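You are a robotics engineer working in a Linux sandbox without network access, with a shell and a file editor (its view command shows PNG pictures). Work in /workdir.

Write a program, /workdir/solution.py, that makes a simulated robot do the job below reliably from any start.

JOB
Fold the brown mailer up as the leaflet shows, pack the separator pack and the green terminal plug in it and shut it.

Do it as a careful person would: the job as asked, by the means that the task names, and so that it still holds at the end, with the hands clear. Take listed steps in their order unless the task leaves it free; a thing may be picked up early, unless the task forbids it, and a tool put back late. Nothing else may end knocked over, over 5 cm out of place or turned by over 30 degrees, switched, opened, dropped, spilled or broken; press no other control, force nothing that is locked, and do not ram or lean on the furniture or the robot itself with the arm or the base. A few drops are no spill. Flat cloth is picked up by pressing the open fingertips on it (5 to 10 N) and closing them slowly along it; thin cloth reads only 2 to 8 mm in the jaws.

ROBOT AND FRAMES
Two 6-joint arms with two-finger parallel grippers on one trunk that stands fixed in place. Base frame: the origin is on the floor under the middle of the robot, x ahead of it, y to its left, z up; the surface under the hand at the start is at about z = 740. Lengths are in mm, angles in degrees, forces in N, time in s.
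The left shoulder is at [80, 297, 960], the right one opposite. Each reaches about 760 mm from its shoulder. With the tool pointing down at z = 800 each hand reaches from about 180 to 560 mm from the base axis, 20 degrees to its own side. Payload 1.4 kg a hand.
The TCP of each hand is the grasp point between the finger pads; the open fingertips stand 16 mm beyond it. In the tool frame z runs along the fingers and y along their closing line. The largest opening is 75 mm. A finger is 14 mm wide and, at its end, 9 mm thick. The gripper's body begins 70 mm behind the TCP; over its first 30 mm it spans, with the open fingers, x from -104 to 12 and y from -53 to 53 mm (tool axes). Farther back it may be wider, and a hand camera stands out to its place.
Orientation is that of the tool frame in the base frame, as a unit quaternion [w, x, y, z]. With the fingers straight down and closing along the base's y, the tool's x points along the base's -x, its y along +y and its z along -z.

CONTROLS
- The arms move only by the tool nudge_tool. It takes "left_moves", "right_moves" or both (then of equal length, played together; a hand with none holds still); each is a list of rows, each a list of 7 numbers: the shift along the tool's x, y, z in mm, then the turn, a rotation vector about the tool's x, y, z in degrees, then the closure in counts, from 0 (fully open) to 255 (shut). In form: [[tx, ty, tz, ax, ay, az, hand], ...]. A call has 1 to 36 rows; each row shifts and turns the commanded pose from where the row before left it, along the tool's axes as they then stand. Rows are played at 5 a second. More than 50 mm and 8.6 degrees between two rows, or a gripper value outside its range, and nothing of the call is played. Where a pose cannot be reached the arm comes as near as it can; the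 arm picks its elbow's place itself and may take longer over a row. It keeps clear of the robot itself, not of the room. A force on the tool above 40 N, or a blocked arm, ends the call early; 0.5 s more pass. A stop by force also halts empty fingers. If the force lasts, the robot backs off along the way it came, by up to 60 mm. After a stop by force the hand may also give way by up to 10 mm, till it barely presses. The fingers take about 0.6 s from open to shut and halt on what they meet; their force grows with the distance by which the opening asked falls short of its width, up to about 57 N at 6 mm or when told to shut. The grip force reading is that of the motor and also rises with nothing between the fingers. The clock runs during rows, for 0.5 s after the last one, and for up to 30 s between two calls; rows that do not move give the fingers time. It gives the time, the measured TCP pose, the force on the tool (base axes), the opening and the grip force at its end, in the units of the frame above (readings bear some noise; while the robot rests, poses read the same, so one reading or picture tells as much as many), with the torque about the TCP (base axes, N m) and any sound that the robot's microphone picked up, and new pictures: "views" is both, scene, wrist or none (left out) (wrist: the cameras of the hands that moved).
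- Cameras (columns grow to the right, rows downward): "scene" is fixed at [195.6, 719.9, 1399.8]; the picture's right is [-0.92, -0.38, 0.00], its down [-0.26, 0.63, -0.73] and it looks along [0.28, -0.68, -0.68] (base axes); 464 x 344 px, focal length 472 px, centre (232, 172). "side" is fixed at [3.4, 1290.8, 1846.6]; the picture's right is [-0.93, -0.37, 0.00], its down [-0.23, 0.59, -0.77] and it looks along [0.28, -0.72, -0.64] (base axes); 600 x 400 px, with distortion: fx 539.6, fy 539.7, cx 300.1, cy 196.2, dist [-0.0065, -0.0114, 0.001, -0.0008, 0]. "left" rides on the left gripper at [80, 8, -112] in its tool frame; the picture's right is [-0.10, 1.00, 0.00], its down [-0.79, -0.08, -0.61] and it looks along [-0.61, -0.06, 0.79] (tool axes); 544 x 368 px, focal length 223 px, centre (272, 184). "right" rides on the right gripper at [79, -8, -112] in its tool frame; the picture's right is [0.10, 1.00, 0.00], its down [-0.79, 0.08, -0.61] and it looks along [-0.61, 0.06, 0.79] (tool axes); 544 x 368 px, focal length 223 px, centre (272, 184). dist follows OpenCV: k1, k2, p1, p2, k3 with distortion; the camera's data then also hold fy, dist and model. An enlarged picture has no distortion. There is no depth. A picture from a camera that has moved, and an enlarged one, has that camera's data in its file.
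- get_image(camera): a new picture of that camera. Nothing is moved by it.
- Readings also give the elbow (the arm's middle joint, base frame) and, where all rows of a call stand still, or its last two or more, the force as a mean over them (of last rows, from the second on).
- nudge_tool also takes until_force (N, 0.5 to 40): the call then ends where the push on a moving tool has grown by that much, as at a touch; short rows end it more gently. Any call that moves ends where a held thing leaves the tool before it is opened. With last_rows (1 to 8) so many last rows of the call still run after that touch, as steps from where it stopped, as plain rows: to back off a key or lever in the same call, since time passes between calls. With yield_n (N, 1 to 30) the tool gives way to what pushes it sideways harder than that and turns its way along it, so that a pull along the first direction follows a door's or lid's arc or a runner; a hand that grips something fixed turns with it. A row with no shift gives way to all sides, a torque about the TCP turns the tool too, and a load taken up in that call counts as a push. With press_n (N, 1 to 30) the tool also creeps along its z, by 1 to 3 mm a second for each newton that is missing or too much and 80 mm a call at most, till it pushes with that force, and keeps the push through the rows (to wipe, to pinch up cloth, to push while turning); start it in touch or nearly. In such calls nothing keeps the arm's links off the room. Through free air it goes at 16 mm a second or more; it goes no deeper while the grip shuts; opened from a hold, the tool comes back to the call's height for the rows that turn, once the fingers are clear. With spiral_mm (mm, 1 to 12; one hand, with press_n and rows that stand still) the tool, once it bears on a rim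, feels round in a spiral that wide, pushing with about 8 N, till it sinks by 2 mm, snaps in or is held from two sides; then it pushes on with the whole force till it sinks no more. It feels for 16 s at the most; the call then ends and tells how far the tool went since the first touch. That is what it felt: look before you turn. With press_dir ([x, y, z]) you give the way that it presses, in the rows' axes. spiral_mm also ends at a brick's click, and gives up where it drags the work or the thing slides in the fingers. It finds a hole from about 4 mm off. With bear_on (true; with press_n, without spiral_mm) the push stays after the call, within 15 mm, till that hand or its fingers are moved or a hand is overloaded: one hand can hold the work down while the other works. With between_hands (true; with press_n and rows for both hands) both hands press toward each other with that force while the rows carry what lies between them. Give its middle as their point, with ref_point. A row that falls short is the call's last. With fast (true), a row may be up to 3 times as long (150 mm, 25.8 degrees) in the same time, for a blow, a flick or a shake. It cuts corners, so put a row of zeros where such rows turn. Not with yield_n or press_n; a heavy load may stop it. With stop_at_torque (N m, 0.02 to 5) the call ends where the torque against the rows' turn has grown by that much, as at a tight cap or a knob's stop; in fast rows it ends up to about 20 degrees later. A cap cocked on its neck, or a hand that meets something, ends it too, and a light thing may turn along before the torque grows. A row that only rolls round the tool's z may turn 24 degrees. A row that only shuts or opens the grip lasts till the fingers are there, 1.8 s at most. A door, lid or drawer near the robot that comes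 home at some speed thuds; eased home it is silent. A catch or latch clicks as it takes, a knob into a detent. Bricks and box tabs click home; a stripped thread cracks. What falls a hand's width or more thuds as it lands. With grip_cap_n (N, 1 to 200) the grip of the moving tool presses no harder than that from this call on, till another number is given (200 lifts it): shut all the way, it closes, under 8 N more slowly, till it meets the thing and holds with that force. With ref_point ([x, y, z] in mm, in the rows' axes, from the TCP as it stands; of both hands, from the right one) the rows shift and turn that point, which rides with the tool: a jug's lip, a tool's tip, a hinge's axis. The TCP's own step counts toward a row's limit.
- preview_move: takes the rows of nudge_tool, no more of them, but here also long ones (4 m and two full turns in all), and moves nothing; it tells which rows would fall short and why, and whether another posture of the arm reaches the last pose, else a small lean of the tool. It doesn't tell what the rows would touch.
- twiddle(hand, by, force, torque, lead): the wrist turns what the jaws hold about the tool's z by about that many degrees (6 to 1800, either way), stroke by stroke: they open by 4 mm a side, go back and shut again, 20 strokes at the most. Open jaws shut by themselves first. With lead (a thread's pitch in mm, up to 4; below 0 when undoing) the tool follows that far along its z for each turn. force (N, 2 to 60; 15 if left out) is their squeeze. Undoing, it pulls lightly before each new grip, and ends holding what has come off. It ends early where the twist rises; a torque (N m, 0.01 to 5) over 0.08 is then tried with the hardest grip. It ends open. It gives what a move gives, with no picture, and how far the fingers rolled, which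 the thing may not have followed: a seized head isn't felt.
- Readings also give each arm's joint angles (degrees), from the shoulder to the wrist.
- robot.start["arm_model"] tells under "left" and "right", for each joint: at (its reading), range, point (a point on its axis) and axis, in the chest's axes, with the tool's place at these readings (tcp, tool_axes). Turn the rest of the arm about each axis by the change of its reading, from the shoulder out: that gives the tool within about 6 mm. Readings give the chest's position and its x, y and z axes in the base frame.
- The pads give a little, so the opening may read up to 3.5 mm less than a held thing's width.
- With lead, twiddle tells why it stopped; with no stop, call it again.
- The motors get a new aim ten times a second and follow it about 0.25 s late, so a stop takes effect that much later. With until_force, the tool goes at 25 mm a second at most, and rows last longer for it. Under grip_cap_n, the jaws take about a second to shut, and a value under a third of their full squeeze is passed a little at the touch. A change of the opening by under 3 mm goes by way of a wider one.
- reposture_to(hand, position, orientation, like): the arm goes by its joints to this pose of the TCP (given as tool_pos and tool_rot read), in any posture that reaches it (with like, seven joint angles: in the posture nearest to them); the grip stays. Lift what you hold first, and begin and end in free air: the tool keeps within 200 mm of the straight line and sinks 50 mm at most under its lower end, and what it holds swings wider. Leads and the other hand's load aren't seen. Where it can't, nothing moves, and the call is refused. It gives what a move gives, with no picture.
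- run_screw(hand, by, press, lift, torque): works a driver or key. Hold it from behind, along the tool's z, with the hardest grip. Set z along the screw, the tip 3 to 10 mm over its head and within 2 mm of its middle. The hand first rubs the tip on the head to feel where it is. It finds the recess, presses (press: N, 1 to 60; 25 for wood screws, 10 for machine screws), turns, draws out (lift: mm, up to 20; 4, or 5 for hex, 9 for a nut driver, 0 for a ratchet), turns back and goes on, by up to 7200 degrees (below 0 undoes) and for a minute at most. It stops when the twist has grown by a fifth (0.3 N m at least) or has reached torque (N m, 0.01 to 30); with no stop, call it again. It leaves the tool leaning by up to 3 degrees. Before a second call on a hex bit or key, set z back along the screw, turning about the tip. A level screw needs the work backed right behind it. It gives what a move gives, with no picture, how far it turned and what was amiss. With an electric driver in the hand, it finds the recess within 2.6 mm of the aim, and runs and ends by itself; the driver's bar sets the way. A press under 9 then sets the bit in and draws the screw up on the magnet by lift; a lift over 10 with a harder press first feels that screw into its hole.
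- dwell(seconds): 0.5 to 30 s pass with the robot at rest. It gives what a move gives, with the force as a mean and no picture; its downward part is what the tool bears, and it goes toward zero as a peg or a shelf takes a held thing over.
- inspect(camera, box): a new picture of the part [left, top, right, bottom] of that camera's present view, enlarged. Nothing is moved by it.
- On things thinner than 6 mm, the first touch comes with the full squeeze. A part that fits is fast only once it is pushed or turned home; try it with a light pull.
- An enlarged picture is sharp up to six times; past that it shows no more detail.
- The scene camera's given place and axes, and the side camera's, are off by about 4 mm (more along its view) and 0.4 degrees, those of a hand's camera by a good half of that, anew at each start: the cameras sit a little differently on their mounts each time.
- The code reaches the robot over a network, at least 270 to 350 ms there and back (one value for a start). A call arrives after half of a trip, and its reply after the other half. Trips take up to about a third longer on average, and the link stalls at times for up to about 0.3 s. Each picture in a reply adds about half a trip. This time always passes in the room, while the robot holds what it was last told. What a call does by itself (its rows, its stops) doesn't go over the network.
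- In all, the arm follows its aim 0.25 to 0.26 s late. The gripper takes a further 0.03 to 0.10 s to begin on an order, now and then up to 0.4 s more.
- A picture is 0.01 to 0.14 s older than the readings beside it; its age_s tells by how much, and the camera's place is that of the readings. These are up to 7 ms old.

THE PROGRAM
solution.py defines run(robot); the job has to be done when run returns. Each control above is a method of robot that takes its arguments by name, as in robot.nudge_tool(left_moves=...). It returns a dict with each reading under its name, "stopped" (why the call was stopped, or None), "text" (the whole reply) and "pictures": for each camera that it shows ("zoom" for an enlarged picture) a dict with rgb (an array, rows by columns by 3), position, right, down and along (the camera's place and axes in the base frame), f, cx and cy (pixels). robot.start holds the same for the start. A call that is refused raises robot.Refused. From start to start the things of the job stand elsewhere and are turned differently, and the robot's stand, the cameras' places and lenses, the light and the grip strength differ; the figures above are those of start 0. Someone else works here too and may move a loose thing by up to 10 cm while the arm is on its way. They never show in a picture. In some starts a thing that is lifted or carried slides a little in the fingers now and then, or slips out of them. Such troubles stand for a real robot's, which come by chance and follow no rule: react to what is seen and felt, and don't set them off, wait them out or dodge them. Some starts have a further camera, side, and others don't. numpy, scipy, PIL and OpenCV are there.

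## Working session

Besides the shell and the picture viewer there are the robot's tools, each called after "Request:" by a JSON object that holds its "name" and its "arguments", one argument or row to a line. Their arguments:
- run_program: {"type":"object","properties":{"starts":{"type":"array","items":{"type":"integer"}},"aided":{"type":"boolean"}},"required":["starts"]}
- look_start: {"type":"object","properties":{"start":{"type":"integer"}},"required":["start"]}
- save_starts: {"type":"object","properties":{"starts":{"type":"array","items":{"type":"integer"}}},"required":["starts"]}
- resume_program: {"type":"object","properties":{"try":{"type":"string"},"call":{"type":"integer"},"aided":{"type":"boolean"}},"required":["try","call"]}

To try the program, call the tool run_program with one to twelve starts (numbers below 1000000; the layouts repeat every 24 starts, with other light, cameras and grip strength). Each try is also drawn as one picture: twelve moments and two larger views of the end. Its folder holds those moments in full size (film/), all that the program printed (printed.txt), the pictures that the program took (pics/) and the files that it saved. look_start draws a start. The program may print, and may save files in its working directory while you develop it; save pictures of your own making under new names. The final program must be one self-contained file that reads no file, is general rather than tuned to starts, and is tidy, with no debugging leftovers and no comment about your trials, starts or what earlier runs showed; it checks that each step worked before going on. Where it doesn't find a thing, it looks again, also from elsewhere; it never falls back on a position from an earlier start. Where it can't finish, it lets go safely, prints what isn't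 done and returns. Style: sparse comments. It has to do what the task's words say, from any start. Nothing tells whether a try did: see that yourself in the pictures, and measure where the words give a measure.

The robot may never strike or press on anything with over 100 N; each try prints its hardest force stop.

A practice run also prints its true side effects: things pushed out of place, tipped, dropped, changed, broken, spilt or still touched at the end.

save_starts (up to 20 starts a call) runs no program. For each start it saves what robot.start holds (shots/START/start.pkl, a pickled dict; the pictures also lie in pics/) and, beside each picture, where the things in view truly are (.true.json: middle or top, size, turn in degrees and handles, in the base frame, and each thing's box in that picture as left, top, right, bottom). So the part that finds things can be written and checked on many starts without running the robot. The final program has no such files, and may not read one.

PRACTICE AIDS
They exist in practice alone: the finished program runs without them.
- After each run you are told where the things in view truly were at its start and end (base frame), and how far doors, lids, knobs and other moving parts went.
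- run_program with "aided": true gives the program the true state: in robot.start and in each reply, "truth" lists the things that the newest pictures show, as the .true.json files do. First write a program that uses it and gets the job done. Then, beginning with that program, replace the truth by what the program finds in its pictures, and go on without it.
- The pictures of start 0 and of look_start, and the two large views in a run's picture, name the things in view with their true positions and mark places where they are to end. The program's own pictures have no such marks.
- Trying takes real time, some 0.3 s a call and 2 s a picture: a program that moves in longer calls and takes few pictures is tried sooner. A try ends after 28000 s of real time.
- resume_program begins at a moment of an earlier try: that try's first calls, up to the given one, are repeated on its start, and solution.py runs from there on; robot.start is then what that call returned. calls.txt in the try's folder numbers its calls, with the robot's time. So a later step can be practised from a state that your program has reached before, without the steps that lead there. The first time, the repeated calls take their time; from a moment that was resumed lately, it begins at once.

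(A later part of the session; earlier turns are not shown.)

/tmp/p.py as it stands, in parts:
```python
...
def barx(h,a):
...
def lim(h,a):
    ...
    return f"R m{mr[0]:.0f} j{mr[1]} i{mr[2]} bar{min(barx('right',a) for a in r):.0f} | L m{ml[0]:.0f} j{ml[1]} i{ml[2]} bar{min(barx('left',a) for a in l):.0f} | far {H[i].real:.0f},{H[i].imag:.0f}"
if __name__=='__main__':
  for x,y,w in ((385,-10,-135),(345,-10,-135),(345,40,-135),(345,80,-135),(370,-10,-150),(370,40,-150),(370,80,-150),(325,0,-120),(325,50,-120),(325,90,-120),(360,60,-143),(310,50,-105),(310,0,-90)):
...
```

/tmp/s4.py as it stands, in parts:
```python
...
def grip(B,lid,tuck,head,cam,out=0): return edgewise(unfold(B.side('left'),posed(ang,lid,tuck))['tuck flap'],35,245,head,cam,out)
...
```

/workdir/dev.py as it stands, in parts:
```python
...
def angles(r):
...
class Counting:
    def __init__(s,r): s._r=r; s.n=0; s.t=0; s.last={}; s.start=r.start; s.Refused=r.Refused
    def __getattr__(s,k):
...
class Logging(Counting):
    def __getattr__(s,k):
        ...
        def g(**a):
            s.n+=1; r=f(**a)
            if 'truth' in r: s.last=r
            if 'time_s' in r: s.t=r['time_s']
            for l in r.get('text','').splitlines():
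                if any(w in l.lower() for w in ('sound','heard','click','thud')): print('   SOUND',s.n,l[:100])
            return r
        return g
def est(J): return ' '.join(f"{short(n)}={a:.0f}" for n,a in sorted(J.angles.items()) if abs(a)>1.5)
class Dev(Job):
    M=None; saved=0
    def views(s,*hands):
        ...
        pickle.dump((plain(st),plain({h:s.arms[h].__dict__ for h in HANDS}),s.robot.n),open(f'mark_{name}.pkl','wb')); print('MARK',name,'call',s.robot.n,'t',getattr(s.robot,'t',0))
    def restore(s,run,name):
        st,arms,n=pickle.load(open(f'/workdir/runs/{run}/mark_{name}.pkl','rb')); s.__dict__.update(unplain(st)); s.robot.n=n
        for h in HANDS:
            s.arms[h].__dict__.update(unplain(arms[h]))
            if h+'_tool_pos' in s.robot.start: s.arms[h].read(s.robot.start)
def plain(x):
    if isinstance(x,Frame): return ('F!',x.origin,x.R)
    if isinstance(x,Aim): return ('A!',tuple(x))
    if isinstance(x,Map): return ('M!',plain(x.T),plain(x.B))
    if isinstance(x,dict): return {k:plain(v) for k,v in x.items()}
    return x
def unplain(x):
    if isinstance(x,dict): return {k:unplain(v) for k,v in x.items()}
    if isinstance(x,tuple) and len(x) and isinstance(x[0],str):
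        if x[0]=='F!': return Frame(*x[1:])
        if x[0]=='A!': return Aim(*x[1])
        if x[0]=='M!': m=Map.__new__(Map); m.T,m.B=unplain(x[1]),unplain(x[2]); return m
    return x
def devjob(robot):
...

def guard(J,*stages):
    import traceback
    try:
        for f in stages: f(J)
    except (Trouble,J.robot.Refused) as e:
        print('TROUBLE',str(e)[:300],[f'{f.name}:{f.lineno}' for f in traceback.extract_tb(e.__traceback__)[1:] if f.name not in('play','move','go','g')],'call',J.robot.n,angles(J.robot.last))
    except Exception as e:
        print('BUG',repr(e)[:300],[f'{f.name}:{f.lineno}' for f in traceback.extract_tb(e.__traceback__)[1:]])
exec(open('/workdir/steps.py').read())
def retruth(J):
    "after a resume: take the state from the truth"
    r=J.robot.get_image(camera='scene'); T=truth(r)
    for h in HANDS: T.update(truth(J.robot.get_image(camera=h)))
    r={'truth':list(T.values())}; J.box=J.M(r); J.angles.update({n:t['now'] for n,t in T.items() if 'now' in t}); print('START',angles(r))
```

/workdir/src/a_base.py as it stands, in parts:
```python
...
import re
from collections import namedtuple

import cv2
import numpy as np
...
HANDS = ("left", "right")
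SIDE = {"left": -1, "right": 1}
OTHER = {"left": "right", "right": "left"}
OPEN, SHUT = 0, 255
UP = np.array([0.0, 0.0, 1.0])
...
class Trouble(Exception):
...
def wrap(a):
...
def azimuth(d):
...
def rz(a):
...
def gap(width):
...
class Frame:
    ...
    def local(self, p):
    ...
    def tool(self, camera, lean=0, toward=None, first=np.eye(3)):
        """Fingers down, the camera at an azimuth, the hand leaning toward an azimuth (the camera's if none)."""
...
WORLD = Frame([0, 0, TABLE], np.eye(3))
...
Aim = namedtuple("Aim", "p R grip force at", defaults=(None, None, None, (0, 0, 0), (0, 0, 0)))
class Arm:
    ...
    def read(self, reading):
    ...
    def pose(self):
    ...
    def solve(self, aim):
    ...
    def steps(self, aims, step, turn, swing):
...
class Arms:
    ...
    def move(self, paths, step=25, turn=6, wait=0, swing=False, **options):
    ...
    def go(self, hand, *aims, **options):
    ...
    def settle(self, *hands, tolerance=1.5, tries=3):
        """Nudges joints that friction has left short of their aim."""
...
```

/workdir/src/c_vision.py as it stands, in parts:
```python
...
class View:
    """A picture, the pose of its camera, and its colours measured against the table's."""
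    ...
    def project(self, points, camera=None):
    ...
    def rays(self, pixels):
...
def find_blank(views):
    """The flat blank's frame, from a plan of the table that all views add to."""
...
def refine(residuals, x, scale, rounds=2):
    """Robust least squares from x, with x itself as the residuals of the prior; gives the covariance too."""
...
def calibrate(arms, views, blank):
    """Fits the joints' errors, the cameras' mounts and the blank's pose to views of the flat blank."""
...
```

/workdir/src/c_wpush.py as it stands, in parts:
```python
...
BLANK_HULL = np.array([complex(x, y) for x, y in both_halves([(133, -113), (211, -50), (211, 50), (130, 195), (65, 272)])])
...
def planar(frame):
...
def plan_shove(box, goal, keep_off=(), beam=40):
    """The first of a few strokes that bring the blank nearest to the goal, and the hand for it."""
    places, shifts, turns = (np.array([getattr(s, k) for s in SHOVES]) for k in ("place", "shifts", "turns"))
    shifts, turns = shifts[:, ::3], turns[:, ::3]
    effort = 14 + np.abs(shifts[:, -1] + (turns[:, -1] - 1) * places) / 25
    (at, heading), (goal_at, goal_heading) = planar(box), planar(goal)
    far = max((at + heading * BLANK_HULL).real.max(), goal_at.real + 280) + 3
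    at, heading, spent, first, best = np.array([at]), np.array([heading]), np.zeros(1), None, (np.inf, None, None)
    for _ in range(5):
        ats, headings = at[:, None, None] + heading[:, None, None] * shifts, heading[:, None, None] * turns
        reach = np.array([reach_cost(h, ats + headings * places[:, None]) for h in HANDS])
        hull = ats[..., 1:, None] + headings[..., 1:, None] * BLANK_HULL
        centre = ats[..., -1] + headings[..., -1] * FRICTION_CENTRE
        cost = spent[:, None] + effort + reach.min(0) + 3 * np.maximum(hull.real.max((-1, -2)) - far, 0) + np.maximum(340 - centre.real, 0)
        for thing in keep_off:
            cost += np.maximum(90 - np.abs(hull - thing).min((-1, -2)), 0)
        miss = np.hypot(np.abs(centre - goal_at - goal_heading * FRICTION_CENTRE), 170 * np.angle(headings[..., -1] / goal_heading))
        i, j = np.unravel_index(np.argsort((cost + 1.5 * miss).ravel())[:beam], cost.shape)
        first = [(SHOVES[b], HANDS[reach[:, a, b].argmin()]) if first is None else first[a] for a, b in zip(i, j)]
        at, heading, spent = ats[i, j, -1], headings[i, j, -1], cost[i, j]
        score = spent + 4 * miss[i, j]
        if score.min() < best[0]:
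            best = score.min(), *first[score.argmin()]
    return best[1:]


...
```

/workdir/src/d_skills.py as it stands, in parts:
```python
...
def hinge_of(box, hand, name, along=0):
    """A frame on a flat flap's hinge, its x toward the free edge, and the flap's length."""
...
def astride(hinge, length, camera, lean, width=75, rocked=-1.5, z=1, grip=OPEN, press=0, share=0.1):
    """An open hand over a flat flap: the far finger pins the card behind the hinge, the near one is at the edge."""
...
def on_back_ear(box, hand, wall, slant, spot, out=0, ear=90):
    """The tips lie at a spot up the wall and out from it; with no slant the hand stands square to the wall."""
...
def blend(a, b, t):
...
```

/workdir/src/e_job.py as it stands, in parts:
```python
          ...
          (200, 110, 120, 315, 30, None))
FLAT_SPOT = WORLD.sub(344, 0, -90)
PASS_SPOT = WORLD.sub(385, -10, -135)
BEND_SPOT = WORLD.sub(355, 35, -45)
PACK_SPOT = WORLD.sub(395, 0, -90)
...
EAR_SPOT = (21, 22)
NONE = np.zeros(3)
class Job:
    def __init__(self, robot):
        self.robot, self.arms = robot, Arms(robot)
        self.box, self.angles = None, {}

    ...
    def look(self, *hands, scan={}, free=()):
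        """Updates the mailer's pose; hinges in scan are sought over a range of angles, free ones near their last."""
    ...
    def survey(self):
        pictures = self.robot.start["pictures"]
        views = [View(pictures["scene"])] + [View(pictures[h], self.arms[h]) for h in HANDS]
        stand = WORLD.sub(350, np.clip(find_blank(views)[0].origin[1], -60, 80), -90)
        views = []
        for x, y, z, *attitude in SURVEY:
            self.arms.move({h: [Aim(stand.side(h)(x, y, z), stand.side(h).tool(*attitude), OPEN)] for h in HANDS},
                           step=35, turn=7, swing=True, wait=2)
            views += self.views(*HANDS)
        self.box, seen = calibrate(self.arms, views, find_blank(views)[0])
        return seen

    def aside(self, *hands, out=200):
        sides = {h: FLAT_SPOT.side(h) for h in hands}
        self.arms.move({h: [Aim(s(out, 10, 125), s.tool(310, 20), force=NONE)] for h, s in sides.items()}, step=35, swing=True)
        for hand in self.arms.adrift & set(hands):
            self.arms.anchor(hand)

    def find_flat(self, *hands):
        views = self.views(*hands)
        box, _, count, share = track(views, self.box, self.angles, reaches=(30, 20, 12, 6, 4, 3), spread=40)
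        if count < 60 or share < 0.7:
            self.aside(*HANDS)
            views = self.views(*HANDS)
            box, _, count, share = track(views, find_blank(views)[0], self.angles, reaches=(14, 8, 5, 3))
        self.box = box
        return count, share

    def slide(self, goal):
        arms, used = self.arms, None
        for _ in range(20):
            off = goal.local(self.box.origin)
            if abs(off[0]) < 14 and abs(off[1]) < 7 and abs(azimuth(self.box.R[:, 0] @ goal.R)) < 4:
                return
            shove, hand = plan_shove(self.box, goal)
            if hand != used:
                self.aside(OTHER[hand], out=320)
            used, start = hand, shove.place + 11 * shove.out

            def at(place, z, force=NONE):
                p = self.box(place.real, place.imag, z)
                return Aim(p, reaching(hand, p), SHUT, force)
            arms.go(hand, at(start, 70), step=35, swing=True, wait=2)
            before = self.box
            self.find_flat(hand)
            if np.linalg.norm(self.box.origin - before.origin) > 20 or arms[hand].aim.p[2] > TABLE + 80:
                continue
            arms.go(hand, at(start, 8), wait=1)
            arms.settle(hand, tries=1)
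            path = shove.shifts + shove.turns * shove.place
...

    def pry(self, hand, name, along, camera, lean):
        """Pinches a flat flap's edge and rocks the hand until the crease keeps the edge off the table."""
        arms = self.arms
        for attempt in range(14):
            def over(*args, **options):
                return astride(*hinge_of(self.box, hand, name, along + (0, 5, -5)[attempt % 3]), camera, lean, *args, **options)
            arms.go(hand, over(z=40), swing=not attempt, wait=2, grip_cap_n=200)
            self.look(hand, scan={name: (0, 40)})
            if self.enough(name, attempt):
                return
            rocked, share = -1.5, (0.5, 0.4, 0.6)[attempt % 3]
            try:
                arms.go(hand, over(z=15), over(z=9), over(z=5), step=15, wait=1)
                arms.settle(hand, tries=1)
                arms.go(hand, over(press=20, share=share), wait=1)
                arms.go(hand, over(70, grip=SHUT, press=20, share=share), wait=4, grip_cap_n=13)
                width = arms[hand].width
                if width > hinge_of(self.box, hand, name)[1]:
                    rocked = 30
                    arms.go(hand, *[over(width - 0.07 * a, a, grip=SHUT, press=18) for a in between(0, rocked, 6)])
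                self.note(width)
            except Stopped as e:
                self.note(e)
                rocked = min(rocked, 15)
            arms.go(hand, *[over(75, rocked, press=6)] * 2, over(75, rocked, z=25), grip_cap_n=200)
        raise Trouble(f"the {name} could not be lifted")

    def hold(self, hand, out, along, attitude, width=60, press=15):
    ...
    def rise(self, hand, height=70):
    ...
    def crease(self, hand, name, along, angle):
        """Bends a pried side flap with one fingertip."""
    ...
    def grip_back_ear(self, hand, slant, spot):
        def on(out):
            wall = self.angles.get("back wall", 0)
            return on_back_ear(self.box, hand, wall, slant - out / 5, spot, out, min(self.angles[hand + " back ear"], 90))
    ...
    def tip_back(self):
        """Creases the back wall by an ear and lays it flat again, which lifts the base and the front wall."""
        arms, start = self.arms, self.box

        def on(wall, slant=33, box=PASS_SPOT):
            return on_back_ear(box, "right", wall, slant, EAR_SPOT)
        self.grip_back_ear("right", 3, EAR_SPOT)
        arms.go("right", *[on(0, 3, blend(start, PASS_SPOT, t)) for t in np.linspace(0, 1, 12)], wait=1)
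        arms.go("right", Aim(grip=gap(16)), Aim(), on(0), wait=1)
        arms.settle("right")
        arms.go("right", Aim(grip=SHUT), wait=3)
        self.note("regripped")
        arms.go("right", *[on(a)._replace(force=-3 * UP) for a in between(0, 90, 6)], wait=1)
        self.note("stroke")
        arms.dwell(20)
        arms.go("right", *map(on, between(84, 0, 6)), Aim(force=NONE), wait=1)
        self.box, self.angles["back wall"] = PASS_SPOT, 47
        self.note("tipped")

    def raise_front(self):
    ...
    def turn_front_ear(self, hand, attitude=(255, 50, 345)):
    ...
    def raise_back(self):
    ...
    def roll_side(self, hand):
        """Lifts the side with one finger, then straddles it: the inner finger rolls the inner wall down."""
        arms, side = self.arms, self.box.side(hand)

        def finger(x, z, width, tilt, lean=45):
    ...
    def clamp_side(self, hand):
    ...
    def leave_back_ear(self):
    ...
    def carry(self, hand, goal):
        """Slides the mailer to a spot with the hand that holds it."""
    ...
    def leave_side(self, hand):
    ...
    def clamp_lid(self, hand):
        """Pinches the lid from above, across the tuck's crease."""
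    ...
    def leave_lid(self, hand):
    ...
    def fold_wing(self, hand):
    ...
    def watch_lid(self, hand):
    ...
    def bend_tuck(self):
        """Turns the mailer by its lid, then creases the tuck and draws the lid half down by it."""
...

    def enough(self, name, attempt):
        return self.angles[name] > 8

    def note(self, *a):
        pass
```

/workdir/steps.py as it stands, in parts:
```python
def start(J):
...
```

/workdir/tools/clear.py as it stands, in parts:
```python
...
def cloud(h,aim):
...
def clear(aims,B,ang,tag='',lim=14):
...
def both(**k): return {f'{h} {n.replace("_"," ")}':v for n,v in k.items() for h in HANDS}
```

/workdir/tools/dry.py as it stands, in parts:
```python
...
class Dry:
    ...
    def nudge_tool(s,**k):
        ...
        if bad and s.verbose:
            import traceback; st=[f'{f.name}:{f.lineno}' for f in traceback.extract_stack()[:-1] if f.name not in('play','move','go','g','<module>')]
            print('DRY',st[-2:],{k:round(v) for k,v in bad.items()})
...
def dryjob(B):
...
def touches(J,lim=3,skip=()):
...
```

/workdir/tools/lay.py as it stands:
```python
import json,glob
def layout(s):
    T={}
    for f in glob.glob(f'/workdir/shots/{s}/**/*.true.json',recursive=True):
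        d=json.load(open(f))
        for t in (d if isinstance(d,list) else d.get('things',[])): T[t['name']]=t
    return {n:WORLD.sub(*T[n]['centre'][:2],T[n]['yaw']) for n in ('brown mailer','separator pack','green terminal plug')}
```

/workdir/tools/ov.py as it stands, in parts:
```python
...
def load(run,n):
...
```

```bash
cd /workdir; cat > /tmp/p2.py <<'E'
exec(open('/tmp/p.py').read().split("if __name__")[0])
F=WORLD.sub(310,0,-90)
for lean in (15,8,0,-8,-15,-22):
    o=f'{lean} '
    for h in HANDS:
        for rocked in (-1.5,30):
            a=astride(*hinge_of(F,h,h+' inner wall',5),270,lean,62,rocked); X,L=HM.cloud(h,a.p-a.R@TIP,a.R,60,arm=False); c=X[L=='cam']
            o+=f' | {lim(h,a)[0]:.0f} j{lim(h,a)[1]} bar{barx(h,a):.0f} cam x{c[:,0].min():.0f} z{c[:,2].min():.0f}'
    print(o)
E
python3 /tmp/p2.py; grep -h -B1 -A3 "inner wall\|iw=" runs/05[0-3]*/printed.txt | head -40
```

```text
15  | 38 j3 bar178 cam x178 z834 | 48 j4 bar178 cam x178 z835 | 38 j3 bar178 cam x178 z834 | 48 j4 bar178 cam x178 z835
8  | 45 j3 bar192 cam x192 z847 | 41 j4 bar192 cam x192 z847 | 45 j3 bar192 cam x192 z847 | 41 j4 bar192 cam x192 z847
0  | 54 j3 bar216 cam x210 z860 | 32 j4 bar214 cam x210 z858 | 54 j3 bar216 cam x210 z860 | 32 j4 bar214 cam x210 z858
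-8  | 51 j4 bar242 cam x230 z870 | 24 j4 bar239 cam x230 z867 | 51 j4 bar242 cam x230 z870 | 24 j4 bar239 cam x230 z867
-15  | 42 j4 bar309 cam x250 z878 | 17 j4 bar309 cam x250 z873 | 42 j4 bar309 cam x250 z878 | 17 j4 bar309 cam x250 z873
-22  | 33 j4 bar309 cam x270 z883 | 10 j4 bar309 cam x270 z878 | 33 j4 bar309 cam x270 z883 | 10 j4 bar309 cam x270 z878
L1 l 172 0.96 err[ 2.4 -1.3] -0.4 | liw=1 | ([353, 0, 741], -88, 0) 
   65.2 ([353, 0, 741], -88, 0) liw=7 w 53.7 74.3
L2 l 189 0.99 err[0.6 0.4] -0.2 | liw=8 | ([353, 0, 741], -88, 0) liw=7
   62.0 ([353, 0, 741], -88, 0) liw=37 lwt=6 w 57.7 74.4
L3 l 193 0.98 err[0.2 0.7] -0.1 | liw=16 | ([353, 0, 741], -88, 0) liw=14
   60.2 ([353, 0, 741], -88, 0) liw=50 w 50.0 74.4
L4 l 189 0.99 err[0.2 0.5] -0.1 | liw=21 | ([353, 0, 741], -88, 0) liw=21
L5 l 173 0.99 err[ 1.9 -0.1] -0.1 | lbe=1 | ([353, 0, 741], -88, 0) liw=21
   64.9 ([353, 0, 741], -88, 0) liw=21 w 35.3 74.4
L6 l 166 0.99 err[0.4 1.6] 0.1 | lbe=0 | ([353, 0, 741], -88, 0) liw=21
   63.5 ([353, 0, 741], -88, 0) liw=21 w 45.1 74.5
L7 l 173 0.99 err[0.2 1.9] 0.1 | lbe=1 | ([353, 0, 741], -88, 0) liw=21
   62.4 ([353, 0, 741], -88, 0) lbe=42 liw=21 w 55.5 74.5
L8 l 161 0.95 err[-0.1  1.9] 0.1 | lbe=16 | ([353, 0, 741], -88, 0) lbe=17 liw=21
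L9 r 182 0.99 err[-1.1  1.3] -0.3 | riw=2 | ([353, 0, 741], -88, 0) lbe=17 liw=21
   62.8 ([353, 0, 741], -88, 0) lbe=17 liw=21 riw=28 rwt=9 w 74.8 59.1
L10 r 177 0.98 err[-0.1  2.9] -0.6 | riw=10 | ([353, 0, 741], -88, 0) lbe=17 liw=21 riw=8
   61.3 ([353, 0, 741], -88, 0) lbe=17 liw=21 riw=40 rwt=5 w 74.8 57.2
L11 r 188 0.99 err[0.4 2.8] -0.6 | riw=17 | ([353, 0, 741], -88, 0) lbe=17 liw=21 riw=15
   60.1 ([353, 0, 741], -88, 0) lbe=17 liw=21 riw=50 w 74.9 51.3
L12 r 174 0.98 err[0.5 2.7] -0.5 | riw=22 | ([353, 0, 741], -88, 0) lbe=17 liw=21 riw=21
L13 r 164 0.98 err[-1.3  2.1] -0.6 | rbe=2 | ([353, 0, 741], -88, 0) lbe=17 liw=21 riw=21
   62.6 ([353, 0, 741], -88, 0) lbe=17 liw=21 rbe=42 riw=21 w 74.9 55.5
L14 r 159 0.98 err[0.2 3.1] -0.6 | rbe=16 | ([354, 0, 741], -88, 0) lbe=17 liw=21 rbe=16 riw=21
   62.9 ([354, 0, 741], -88, 0) lbe=17 liw=21 rbe=60 riw=21 w 74.9 49.0
L15 r 162 0.98 err[0.4 3.1] -0.7 | rbe=26 | ([354, 0, 741], -88, 0) lbe=17 liw=21 rbe=27 riw=21
   59.0 ([354, 0, 741], -88, 0) lbe=17 liw=21 rbe=94 riw=21 w 74.9 26.9
L16 r 180 0.93 err[-0.4  3.6] -0.7 | rbe=49 | ([354, 0, 741], -88, 0) lbe=17 liw=21 rbe=51 riw=21
MARK pried call 283 t 334.3
L17 r 197 0.95 err[-1.1  1.9] -0.2 | rbe=97 | ([354, 0, 741], -88, 0) lbe=16 liw=21 rbe=95 riw=21
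L18 r 257 0.96 err[-0.3 -0.5] 0.0 | riw=36 | ([354, 0, 741], -88, 0) lbe=16 liw=21 rbe=95 riw=33
L19 l 230 0.91 err[ 1.9 -1.9] -0.9 | lbe=97 | ([354, 0, 741], -88, 0) lbe=95 liw=21 rbe=95 riw=33
L20 l 294 0.86 err[ 2.  -3.1] -1.1 | liw=33 | ([354, 0, 741], -88, 0) lbe=95 liw=31 rbe=95 riw=33
MARK ears call 335 t 420.9
L21 r 280 0.98 err[-0.5  3.5] -0.6 | rbe=97 bw=0 | ([354, 0, 741], -88, 0) lbe=95 liw=31 rbe=95 riw=33
   regripped ([393, -5, 741], -134, 0) lbe=95 rbe=90 riw=33 w 74.5 0.9 er[ 0.2 -1.   0.8] F[ 0.9 -5.1  2.2]
   stroke ([374, 2, 742], -124, 1) bw=82 lbe=95 rbe=99 riw=33 w 74.5 0.9 er[-4.5 -1.1  6. ] F[ 3.6 -3.2  8.4]
   tipped ([407, -16, 775], -135, 39) bw=40 lbe=95 l=6 rbe=90 riw=33 w 74.5 0.9 er[-0.1  5.1  0.9] F[ 3.4 -2.1  1.8]
MARK tipped call 358 t 460.2
   before ([407, -16, 775], -134, 39) bw=40 lbe=94 l=6 rbe=90 riw=33 w 64.5 0.9 er[-0.   4.9  1. ] F[ 3.3 -2.8  1.3]
```

```bash
cd /workdir; cat > src/c_xitems.py <<'E'

# ---------------------------------------------------------------- the things to pack

# An item is known by the colour of its mark: the plug's whole body, the pack's label.
Item = namedtuple("Item", "name length width mark warmth spot")
ITEM_HEIGHT = 18
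ITEMS = (Item("green terminal plug", 61, 24, (61, 24, 18), (-2, 0.25), 34),
         Item("separator pack", 72, 44, (57, 30, 0), (0.8, 9), -18))
ROUND = np.array([(cos(a), sin(a)) for a in range(0, 360, 10)]).T
HAND_CORNERS = np.array([(x, y, -z) for x, w, z in ((90, 15, 140), (95, 15, 120), (12, 53, 86), (-104, 53, 86), (10, 55, 45), (-45, 50, 55))
                         for y in (-w, w)])
PACKING_LEAN = 32


def corners(length, width, height=0):
    return np.array([(x * length / 2, y * width / 2, ITEM_HEIGHT - z) for x in (-1, 1) for y in (-1, 1) for z in (0, height)])


def fit_item(view, pixels, item, floor):
    """The item's frame whose mark best fills the outline of these pixels, and the misfit in mm."""
    ray = view.rays(pixels.mean(0)[None])[0]
    depth = (TABLE + floor + ITEM_HEIGHT - view.camera.origin[2]) / min(ray[2], -1e-3)
    x, y, _ = view.camera.origin + depth * ray
    if not (140 < x < 780 and abs(y) < 620):
        return None, np.inf
    extent, mark, best = (pixels @ ROUND).max(0), corners(*item.mark), (None, np.inf)
    for turn in (0, 60, 120):
        def place(e):
            return WORLD.sub(x + 40 * e[0], y + 40 * e[1], turn + 60 * e[2], floor)

        def residuals(e):
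            outline = view.project(place(e).origin + mark @ place(e).R.T) @ ROUND
            return (outline.max(0) + e[3] / 5 - extent) * depth / view.f
        e = refine(residuals, np.zeros(4), 5, 5)[0]
        best = min(best, (place(e), residuals(e).std() + abs(e[3]) / 5 * depth / view.f / 2 + depth / 1000), key=lambda fit: fit[1])
    return best


def find_item(views, item, floor=0, most=3):
    best = None, most
    for view in views:
        mask = (view.green > 0.3) & (view.warm > item.warmth[0]) & (view.warm < item.warmth[1])
        mask = cv2.morphologyEx(mask.astype(np.uint8), cv2.MORPH_CLOSE, np.ones((3, 3)))
        for contour in cv2.findContours(mask, cv2.RETR_EXTERNAL, cv2.CHAIN_APPROX_NONE)[0]:
            if len(contour) > 16:
                best = min(best, fit_item(view, contour[:, 0].astype(float), item, floor), key=lambda fit: fit[1])
    return best[0]
E
cat > /tmp/c2.py <<'E'
exec(open('/workdir/dev.py').read()); exec(open('/workdir/tools/lay.py').read())
import time; t0=time.time()
_f=fit_item; log=[]
def fit_item(*a):
    r=_f(*a); log.append(r); return r
for s in range(24):
    st=pickle.load(open(f'/workdir/shots/{s}/start.pkl','rb')); L=layout(s); o=f'{s:2d}'
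    for it in ITEMS:
        for cam in ('scene','right' if it.width<30 else 'left'):
            log.clear(); F=find_item([View(st['pictures'][cam])],it,most=12); T=L[it.name]; ms=sorted(r[1] for r in log if r[0])
            o+=' | '+(f'{T.local(F.origin)[0]:4.0f}{T.local(F.origin)[1]:4.0f} {(azimuth(F.R[:,0]@T.R)+90)%180-90:4.0f} m'+'/'.join(f'{m:.1f}' for m in ms[:2]) if F else '--').ljust(24)
    print(o)
print(time.time()-t0)
E
python3 /tmp/c2.py
```

```text
 0 |   18   8   -0 m3.8       |   -4   6    1 m1.8       |  -12  -5    1 m2.0       |    7  20    4 m2.2      
 1 |    6  16   -2 m4.5       |  -43 -47    4 m2.4       |   10   6   -2 m2.3/31.2  |    5  -0   -2 m2.4      
 2 |   -2 -10    1 m3.9       | --                       |   -6   5    1 m2.2       |   -5 -16    1 m1.5      
 3 |   20 -19   -2 m3.5       |   10  11   -3 m3.8       |    5 -11   -2 m2.1       |   38   4   -1 m1.9/7.3  
 4 |   -6   9   -6 m5.6       |    5 -14    0 m2.5       |   -8   2   -1 m1.9       |   11 -11    8 m1.9      
 5 | --                       |  -14   3   -1 m1.8       |   -3   6   -0 m1.7       |   11   9    0 m2.4/67.4 
 6 |  -13  -3    1 m4.1       |    8  -2    0 m2.7       |   -6   4    1 m2.7       | --                      
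 7 |    8   3    1 m2.4       |  -21  31    1 m1.6       |    4   8  -17 m5.3       |  -17   0    1 m1.4      
 8 |   -7  -3   -1 m2.9       | --                       |  -10   9    2 m3.4       |  -20 -12    0 m1.1      
 9 |    2  -0    0 m2.9       |   -6  15   -1 m2.5       |   -1  -4   -7 m4.9       |   -8  13   24 m5.0      
10 | --                       |   10   1   -2 m1.8       |   -1  -1   -2 m2.2       |   -9  -5  -11 m4.0/8.9  
11 |    9  -2    1 m4.2       |  -44   5    5 m4.2       |   11  -6   -6 m5.9       |   26  25   -4 m4.1      
12 |   -9   3   -1 m3.3       |    2  11    0 m1.6       |   17  11  -33 m7.7       |   -5 -11    4 m2.3/43.7 
13 |    7   6   -1 m5.0       |   14   9   -1 m2.0       |   -2 -10    3 m3.9/9.6   |  -27  19  -32 m5.8      
14 |    5  -5   -3 m5.0       |   20  11    1 m1.5       |    5  -3    0 m3.4/8.1   | --                      
15 | --                       |   -5 -34    1 m4.9       |  -11   1    1 m3.4/72.4  |   -3   8    6 m2.1/52.5 
16 |    1  -2    0 m3.6       | --                       |    7   1   -4 m3.6       | --                      
17 |    1  13    0 m4.2       | --                       |  -12   4   -2 m3.7       |    7  -0    1 m0.8      
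18 |  -11  -1   -1 m3.5       | --                       |   -5  24    5 m5.0       |   15  15  -48 m8.3/23.7 
19 |    2   1    2 m4.5       | --                       |    1  -3    1 m2.7/31.8  |   20   6   87 m7.8      
20 |   -4   8    0 m2.5       |  -27  -5   -0 m2.8       |    9   9    0 m3.4       |   -7  -5   -0 m1.0      
21 |    6 -14   -0 m5.1       |    2  -2   -3 m1.6       | --                       |   -6 -20    2 m1.9/10.0 
22 |   -3  -6   -0 m2.9       | --                       |    0   6   -3 m3.3       |   17  -8  -68 m6.8      
23 |   -4   4   -1 m3.8       | --                       |   -3  -4   -0 m2.3       |  -59-259  -74 m4.3      
3.2303130626678467
```

```bash
cd /workdir; cat >> src/c_xitems.py <<'E'


def plan_grasp(arm, item, place):
    """The hand's axes for an item, and whether they suit packing; far or near items are gripped askew or lengthwise."""
    options = []
    for end, skew, lean in product((0, 180, 90, 270), (0, 10, -10, 20, -20), (PACKING_LEAN, 20, 40, 45, 5, -10)):
        R, lengthwise = place.tool(end + skew, lean), end % 180 > 0
        hand = place(0, 0, GRASP_HEIGHT) + HAND_CORNERS @ R.T
        if lengthwise and (item.length > 65 or abs(skew) > 10) or ((hand[:, 0] < 190) & (hand[:, 2] < 875)).any():
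            continue
        margin = min(arm.solve(Aim(place(0, 0, z), R))[2] for z in (GRASP_HEIGHT, 100))
        if margin > 5:
            options.append((2 * abs(skew) + abs(lean - PACKING_LEAN) / 10 + 15 * lengthwise + 0.5 / margin, R))
    if not options:
        raise Trouble(f"the {item.name} is out of reach")
    cost, R = min(options, key=lambda option: option[0])
    return R, cost < 0.2
E
python3 - <<'E'
import re
def sub(f,a,b,n=1):
    s=open(f).read(); assert a in s,(f,a); open(f,'w').write(s.replace(a,b,n))
sub('src/a_base.py','from collections import namedtuple\n','from collections import namedtuple\nfrom itertools import product\n')
sub('src/c_xitems.py','ITEM_HEIGHT = 18\n','ITEM_HEIGHT, GRASP_HEIGHT, PACKING_LEAN = 18, 7, 32\n')
sub('src/c_xitems.py','PACKING_LEAN = 32\n\n','\n')
f='src/e_job.py'
sub(f,'FLAT_SPOT = WORLD.sub(344, 0, -90)\nPASS_SPOT = WORLD.sub(385, -10, -135)\n','''VANTAGES = ((240, 20, 200, 270, 5), (330, 110, 200, 270, 10), (280, 70, 190, 350, 5), (300, 70, 190, 195, 5))
FLAT_SPOT = WORLD.sub(312, 0, -90)
TURN_SPOT = WORLD.sub(314, -5, -118)
PASS_SPOT = WORLD.sub(347, -15, -135)
CREASE_SPOT = WORLD.sub(388, -25, -135)
''')
sub(f,'self.box, self.angles = None, {}','self.box, self.angles, self.places = None, {}, {}')
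sub(f,'''        self.box, seen = calibrate(self.arms, views, find_blank(views)[0])
        return seen
''','''        self.box, seen = calibrate(self.arms, views, find_blank(views)[0])
        self.places = {item: find_item(views, item, most=4) for item in ITEMS}
        return seen

    def seek(self, item):
        for x, y, z, *attitude in VANTAGES:
            self.arms.move({h: [Aim(FLAT_SPOT.side(h)(x, y, z), FLAT_SPOT.side(h).tool(*attitude), OPEN, NONE)] for h in HANDS},
                           step=35, swing=True, wait=2)
            views = self.views(*HANDS) + [View(self.robot.get_image(camera="scene")["pictures"]["scene"])]
            self.places[item] = find_item(views, item, most=5)
            if self.places[item]:
                return
        raise Trouble(f"the {item.name} is nowhere to be seen")

    def pick(self, item):
        """Grips an item, looking again on the way down; gives the hand, and whether its grip suits packing."""
        arms = self.arms
        for _ in range(8):
            if not self.places[item]:
                self.seek(item)
            hand = "left" if self.places[item].origin[1] > 0 else "right"
            R, square = plan_grasp(arms[hand], item, self.places[item])
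            self.aside(OTHER[hand], out=300)
            for height, most in ((100, 35), (36, 12)):
                before = self.places[item]
                arms.go(hand, Aim(before(0, 0, height), R, OPEN, NONE), step=35, swing=height > 50, wait=2)
                place = self.places[item] = find_item(self.views(hand), item, most=4)
                self.note(item.name, place and (before.local(place.origin), azimuth(place.R[:, 0] @ before.R)))
                turn = place and wrap(2 * azimuth(place.R[:, 0] @ before.R)) / 2
                if not place or np.linalg.norm(place.origin - before.origin) > most or abs(turn) > 8:
                    break
                R = rz(turn) @ R
            else:
                arms.go(hand, Aim(place(0, 0, 28), R), wait=1)
                arms.settle(hand)
                arms.go(hand, Aim(place(0, 0, GRASP_HEIGHT)), step=8, wait=1)
                arms.settle(hand, tries=2)
                arms.go(hand, Aim(grip=SHUT), wait=6, grip_cap_n=30)
                self.note("gripped", arms[hand].width, place.local(arms[hand].pose()[0]))
                if arms[hand].width > 14:
                    return hand, square
                arms.go(hand, Aim(grip=OPEN), wait=2, grip_cap_n=200)
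            if height < 50:
                self.rise(hand)
        raise Trouble(f"the {item.name} could not be picked up")

    def put_down(self, hand, p):
        arms = self.arms
        arms.go(hand, Aim(p + 18 * UP), wait=1)
        arms.settle(hand, tries=2)
        arms.go(hand, Aim(p), step=6, wait=2)
        arms.go(hand, Aim(grip=gap(arms[hand].width + 14)), wait=2, grip_cap_n=200)
        arms.go(hand, Aim(p + 15 * UP), Aim(p + 85 * UP))

    def set_aside(self, item, hand):
        """Carries a held item, just over the table, to where it is out of the way and easy to grip."""
        arm, side = self.arms[hand], -SIDE[hand]
        at, heading = planar(self.box)
        spot = WORLD.sub(390, side * np.clip((side * (at + heading * BLANK_HULL).imag).max() + 90, 390, 480))
        self.arms.go(hand, Aim(arm.aim.p + 16 * UP), Aim(spot(0, 0, GRASP_HEIGHT + 18), rz(180 - azimuth(arm.aim.R[:, 0])) @ arm.aim.R))
        self.put_down(hand, spot(0, 0, GRASP_HEIGHT))
        self.arms.go(hand, Aim(grip=OPEN), wait=2)
        self.places[item] = find_item(self.views(hand), item, most=4)

    def clear_table(self):
        for item in ITEMS:
            for _ in range(4):
                if not self.places[item]:
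                    self.seek(item)
                place = self.places[item]
                at, heading = planar(self.box)
                near = np.abs(at + heading * BLANK_HULL - planar(place)[0]).min()
                if abs(place.origin[1]) > 340 and near > 90 and abs(self.box.local(place.origin)[0]) > 200:
                    break
                hand = self.pick(item)[0]
                self.set_aside(item, hand)
                if self.places[item] and abs(self.places[item].origin[1]) > 360:
                    break

    def put_in(self, item, hand):
        arms, side = self.arms, self.box.side(hand)
        arms.go(hand, Aim(arms[hand].aim.p + 16 * UP), Aim(side(220, -25, 30), self.box.tool(270, PACKING_LEAN)), Aim(side(170, -25, 92)),
                Aim(self.box(item.spot, -15, 92)), Aim(self.box(item.spot, 0, 85)), wait=1)
        arms.settle(hand, tries=2)
        self.put_down(hand, self.box(item.spot, 0, GRASP_HEIGHT + CARD))
        arms.go(hand, Aim(self.box(item.spot, -45, 200), self.box.tool(270, 15), OPEN), wait=2)
        self.look(hand, free=["back wall", "lid"])
        views = self.views(hand)
        self.places[item] = find_item(views, item, CARD, 4)
        arms.go(hand, Aim(side(200, -45, 200)))

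    def is_packed(self, item):
        place = self.places[item]
        if place:
            x, y, _ = self.box.local(place.origin + corners(item.length, item.width) @ place.R.T).T
            self.note(item.name, x.min().round(), x.max().round(), y.min().round(), y.max().round())
        return place and np.abs(x).max() < 72 and y.min() > -50 and y.max() < 58

    def pack(self):
        for item in ITEMS:
            for _ in range(5):
                hand, square = self.pick(item)
                if not square:
                    self.set_aside(item, hand)
                    continue
                self.put_in(item, hand)
                if self.is_packed(item):
                    break
            else:
                raise Trouble(f"the {item.name} is not in the mailer")
''')
sub(f,'''        def on(wall, slant=33, box=PASS_SPOT):
            return on_back_ear(box, "right", wall, slant, EAR_SPOT)
        self.grip_back_ear("right", 3, EAR_SPOT)
        arms.go("right", *[on(0, 3, blend(start, PASS_SPOT, t)) for t in np.linspace(0, 1, 12)], wait=1)
''','''        def on(wall, slant=33, box=None):
            return on_back_ear(box or blend(PASS_SPOT, CREASE_SPOT, wall / 90), "right", wall, slant, EAR_SPOT)
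        self.grip_back_ear("right", 3, EAR_SPOT)
        arms.go("right", *[on(0, 3, blend(a, b, t)) for a, b in ((self.box, TURN_SPOT), (TURN_SPOT, PASS_SPOT)) for t in np.linspace(0, 1, 6)], wait=1)
''')
sub(f,'''        arms, start = self.arms, self.box

        def on(wall, slant=33''','''        arms = self.arms

        def on(wall, slant=33''')
sub(f,'''    def enough(self, name, attempt):
        return self.angles[name] > 8

''','')
sub(f,'def pry(self, hand, name, along, camera, lean):','def pry(self, hand, name, along, lean, enough):')
sub(f,'camera, lean, *args, **options)','270, lean, *args, **options)')
sub(f,'if self.enough(name, attempt):','if self.angles[name] > enough:')
sub(f,'if abs(off[0]) < 14 and abs(off[1]) < 7 and','if abs(off[0]) < 14 and -12 < off[1] < 6 and')
sub('src/c_wpush.py','np.maximum(340 - centre.real, 0)\n','np.maximum(340 - centre.real, 0)\n        cost += np.maximum(hull[..., -1, :].real.max(-1) - far_goal, 0) / 8\n')
sub('src/c_wpush.py','    far = max((at + heading * BLANK_HULL).real.max(), goal_at.real + 280) + 3\n','    far_goal = goal_at.real + 280\n    far = max((at + heading * BLANK_HULL).real.max(), far_goal) + 3\n')
E
cat > steps.py <<'E'
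def start(J):
    n=J.survey(); J.M=Map(J.box,J.robot.start); print('SURVEY',n,J.box.origin-J.M.T.origin); J.mark('survey'); J.clear_table(); J.mark('clear')
def slide(J):
    J.aside(*HANDS); J.find_flat(*HANDS); J.slide(FLAT_SPOT); J.mark('slid')
LEAN=-15
def flat(J):
    J.aside(*HANDS)
    for h in ('left','right'):
        J.hold(OTHER[h],125,0,(0,30))
        J.pry(h,h+' inner wall',5,LEAN,17); J.pry(h,h+' back ear',80,22,13)
        J.rise(OTHER[h]); J.aside(*HANDS)
    J.mark('pried')
def ears(J):
    for h in ('right','left'):
        J.hold(OTHER[h],48,5,(0,20))
        J.crease(h,h+' back ear',84,178); J.rise(OTHER[h]); J.aside(*HANDS)
    J.mark('ears')
def front(J):
    J.cam='scene'; J.tip_back(); J.mark('tipped'); J.raise_front(); J.mark('front')
    J.turn_front_ear('right'); J.mark('fear')
def walls(J):
    J.raise_back(); J.mark('back')
def roll(J):
    J.cam='right'; J.roll_side('right'); J.clamp_side('right'); J.mark('locked')
def second(J):
    J.cam='left'; J.leave_back_ear(); J.turn_front_ear('left',(270,22,275)); J.mark('lfear'); J.roll_side('left'); J.mark('box')
def pack(J):
    J.cam='scene'
    J.leave_side('left'); J.watch_lid('left'); J.look('left',free=['back wall','lid']); J.carry('right',PACK_SPOT); J.leave_side('right'); J.watch_lid('right')
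    J.look(*HANDS,free=['back wall','lid']); J.mark('ready'); J.pack(); J.mark('packed')
def wings(J):
    J.cam='scene'; J.watch_lid('left'); J.watch_lid('right')
    J.clamp_lid('right'); J.fold_wing('left'); J.leave_lid('right'); J.watch_lid('right'); J.mark('wing')
    J.clamp_lid('left'); J.fold_wing('right'); J.mark('wings')
def tuck(J):
    J.cam='scene'; J.bend_tuck(); J.mark('tuck')
def shut(J):
    J.cam='scene'; J.shut(); J.mark('shut')
E
cat > /tmp/t3.py <<'E'
exec(open('/workdir/tools/dry.py').read()); exec(open('/workdir/tools/lay.py').read())
import traceback
for s in map(int,sys.argv[1:]):
    L=layout(s); J=dryjob(L['brown mailer']); J.robot.min_width=20; J.places={it:L[it.name] for it in ITEMS}; J.views=lambda *h:h
    print('--',s)
    def find_item(views,item,floor=0,most=3):
        st=[f.name for f in traceback.extract_stack()]
        if 'set_aside' in st or 'put_in' in st:
            a=J.arms[views[0]].aim; return WORLD.sub(*a.p[:2],180) if 'set_aside' in st else J.box.sub(item.spot,5,90)
        return J.places[item]
    try:
        J.robot.verbose=False; J.aside(*HANDS); J.robot.verbose=True
        J.clear_table(); print([J.places[it].origin[:2].round() for it in ITEMS],round(J.robot.t))
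        J.box=PACK_SPOT; J.angles={**both(back_ear=90,front_ear=90,inner_wall=90,outer_wall=90,wall_top=90),'back wall':87,'front wall':87,'lid':3}
        J.watch_lid('left'); J.watch_lid('right')
        if s==int(sys.argv[1]): touches(J,12)
        J.pack()
    except Trouble as e: print('TROUBLE',e,[f'{f.name}:{f.lineno}' for f in traceback.extract_tb(e.__traceback__)[1:]])
E
time python3 /tmp/t3.py 0 11 14 16 17 13 1 12 2>&1 | cut -c1-200
```

```text
-- 0
[array([ 390., -390.]), array([390., 462.])] 74
DRY ['pack:151', 'put_in:127'] {'r:body-tf': 10}
DRY ['put_in:129', 'settle:339'] {'r:body-tf': 10}
DRY ['put_in:130', 'put_down:96'] {'r:f2+-fw': 2, 'r:body-rfe': 9, 'r:body-row': 7, 'r:body-rwt': 9, 'r:body-riw': 9}
DRY ['put_in:130', 'put_down:97'] {'r:f2+-fw': 3, 'r:f2--rfe': 0, 'r:f2--row': 0, 'r:f2--rwt': 1, 'r:f1--riw': 0}
DRY ['put_in:130', 'put_down:98'] {'r:body-l': 11, 'r:body-tf': 12, 'r:body-rlw': 11}
DRY ['pack:151', 'put_in:127'] {'l:body-tf': 10}
DRY ['put_in:129', 'settle:339'] {'l:body-tf': 10}
DRY ['put_in:130', 'put_down:96'] {'l:f2--fw': 9, 'l:f2+-fw': 3, 'l:body-lwt': 11, 'l:body-liw': 11}
DRY ['put_in:130', 'put_down:97'] {'l:f2--fw': 2, 'l:f2+-lwt': 10, 'l:f2+-liw': 10}
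DRY ['put_in:130', 'put_down:98'] {'l:body-l': 11, 'l:body-tf': 12}
-- 11
[array([ 390., -390.]), array([390., 390.])] 74
-- 14
[array([ 390., -390.]), array([390., 459.])] 72
-- 16
[array([ 390., -390.]), array([390., 390.])] 75
-- 17
[array([ 390., -390.]), array([390., 393.])] 75
-- 13
[array([ 390., -390.]), array([467., 443.])] 40
-- 1
[array([ 620., -382.]), array([390., 390.])] 36
-- 12
DRY ['clear_table:120', 'pick:71'] {'rBAR': 178}
DRY ['clear_table:120', 'pick:79'] {'rBAR': 177}
DRY ['pick:80', 'settle:339'] {'rBAR': 177}
DRY ['clear_table:120', 'pick:81'] {'rBAR': 178}
DRY ['pick:82', 'settle:339'] {'rBAR': 178}
DRY ['clear_table:120', 'pick:83'] {'rBAR': 178}
[array([ 390., -390.]), array([390., 390.])] 71
real	3m44.956s
user	3m36.857s
sys	0m0.617s
```

```bash
cd /workdir; python3 - <<'E'
def sub(f,a,b,n=1):
    s=open(f).read(); assert a in s,(f,a); open(f,'w').write(s.replace(a,b,n))
sub('src/c_xitems.py','''ITEMS = (Item("green terminal plug", 61, 24, (61, 24, 18), (-2, 0.25), 34),
         Item("separator pack", 72, 44, (57, 30, 0), (0.8, 9), -18))''','''ITEMS = (Item("separator pack", 72, 44, (57, 30, 0), (0.8, 9), -21),
         Item("green terminal plug", 61, 24, (61, 24, 18), (-2, 0.25), 29))''')
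sub('src/e_job.py','arms[hand].width + 14','arms[hand].width + 12')
s=open('dev.py').read()
a=s.index('def guard(J'); b=s.index("exec(open('/workdir/steps.py')")
s=s[:a]+'''def guard(J,*stages):
    import traceback,contextlib
    end='END'
    with open('log.txt','w',buffering=1) as fh, contextlib.redirect_stdout(fh):
        try:
            for f in stages: f(J)
        except (Trouble,J.robot.Refused) as e:
            end=f"TROUBLE {str(e)[:200]} {[f'{f.name}:{f.lineno}' for f in traceback.extract_tb(e.__traceback__)[1:] if f.name not in('play','move','go','g')]}"
        except Exception as e:
            end=f"BUG {repr(e)[:300]} {[f'{f.name}:{f.lineno}' for f in traceback.extract_tb(e.__traceback__)[1:]]}"
        print(end,'call',J.robot.n,'t',J.robot.t,angles(J.robot.last))
    print(end[:60])
'''+s[b:]
s=s.replace("""    def restore(s,run,name):
        st,arms""","""    def restore(s,run,name):
        st,arms""")
s=s.replace("    if isinstance(x,dict): return {k:plain(v) for k,v in x.items()}","    if isinstance(x,dict): return {('I!',k.name) if isinstance(k,Item) else k:plain(v) for k,v in x.items()}")
s=s.replace("    if isinstance(x,dict): return {k:unplain(v) for k,v in x.items()}","    if isinstance(x,dict): return {next(i for i in ITEMS if i.name==k[1]) if isinstance(k,tuple) else k:unplain(v) for k,v in x.items()}")
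s=s.replace("""            if 'truth' in r: s.last=r
""","""            if 'truth' in r:
                s.last=r
                for t in r['truth']:
                    if 'centre' in t and t['name'] in ('brown mailer','separator pack','green terminal plug'):
                        c=np.array([*t['centre'],t['yaw']]); o=s.seen.get(t['name'])
                        if t['name']!='brown mailer' and (o is None or np.abs(c-o).max()>2): print('   ITEM',s.n,t['name'][:5],c,t.get('tilt'))
                        s.seen[t['name']]=c
            if r.get('stopped'): print('   STOP',s.n,r['stopped'][:120])
""")
s=s.replace("s.last={};","s.last={}; s.seen={};")
open('dev.py','w').write(s)
E
cat > solution.py <<'E'
exec(open('/workdir/dev.py').read())
def run(robot):
    J=devjob(robot)
    guard(J,start,slide,flat,ears,front,walls,roll,second,pack,wings,tuck,shut)
E
python3 -c "
exec(open('/workdir/solution.py').read())"
```

```text
(no output)
```

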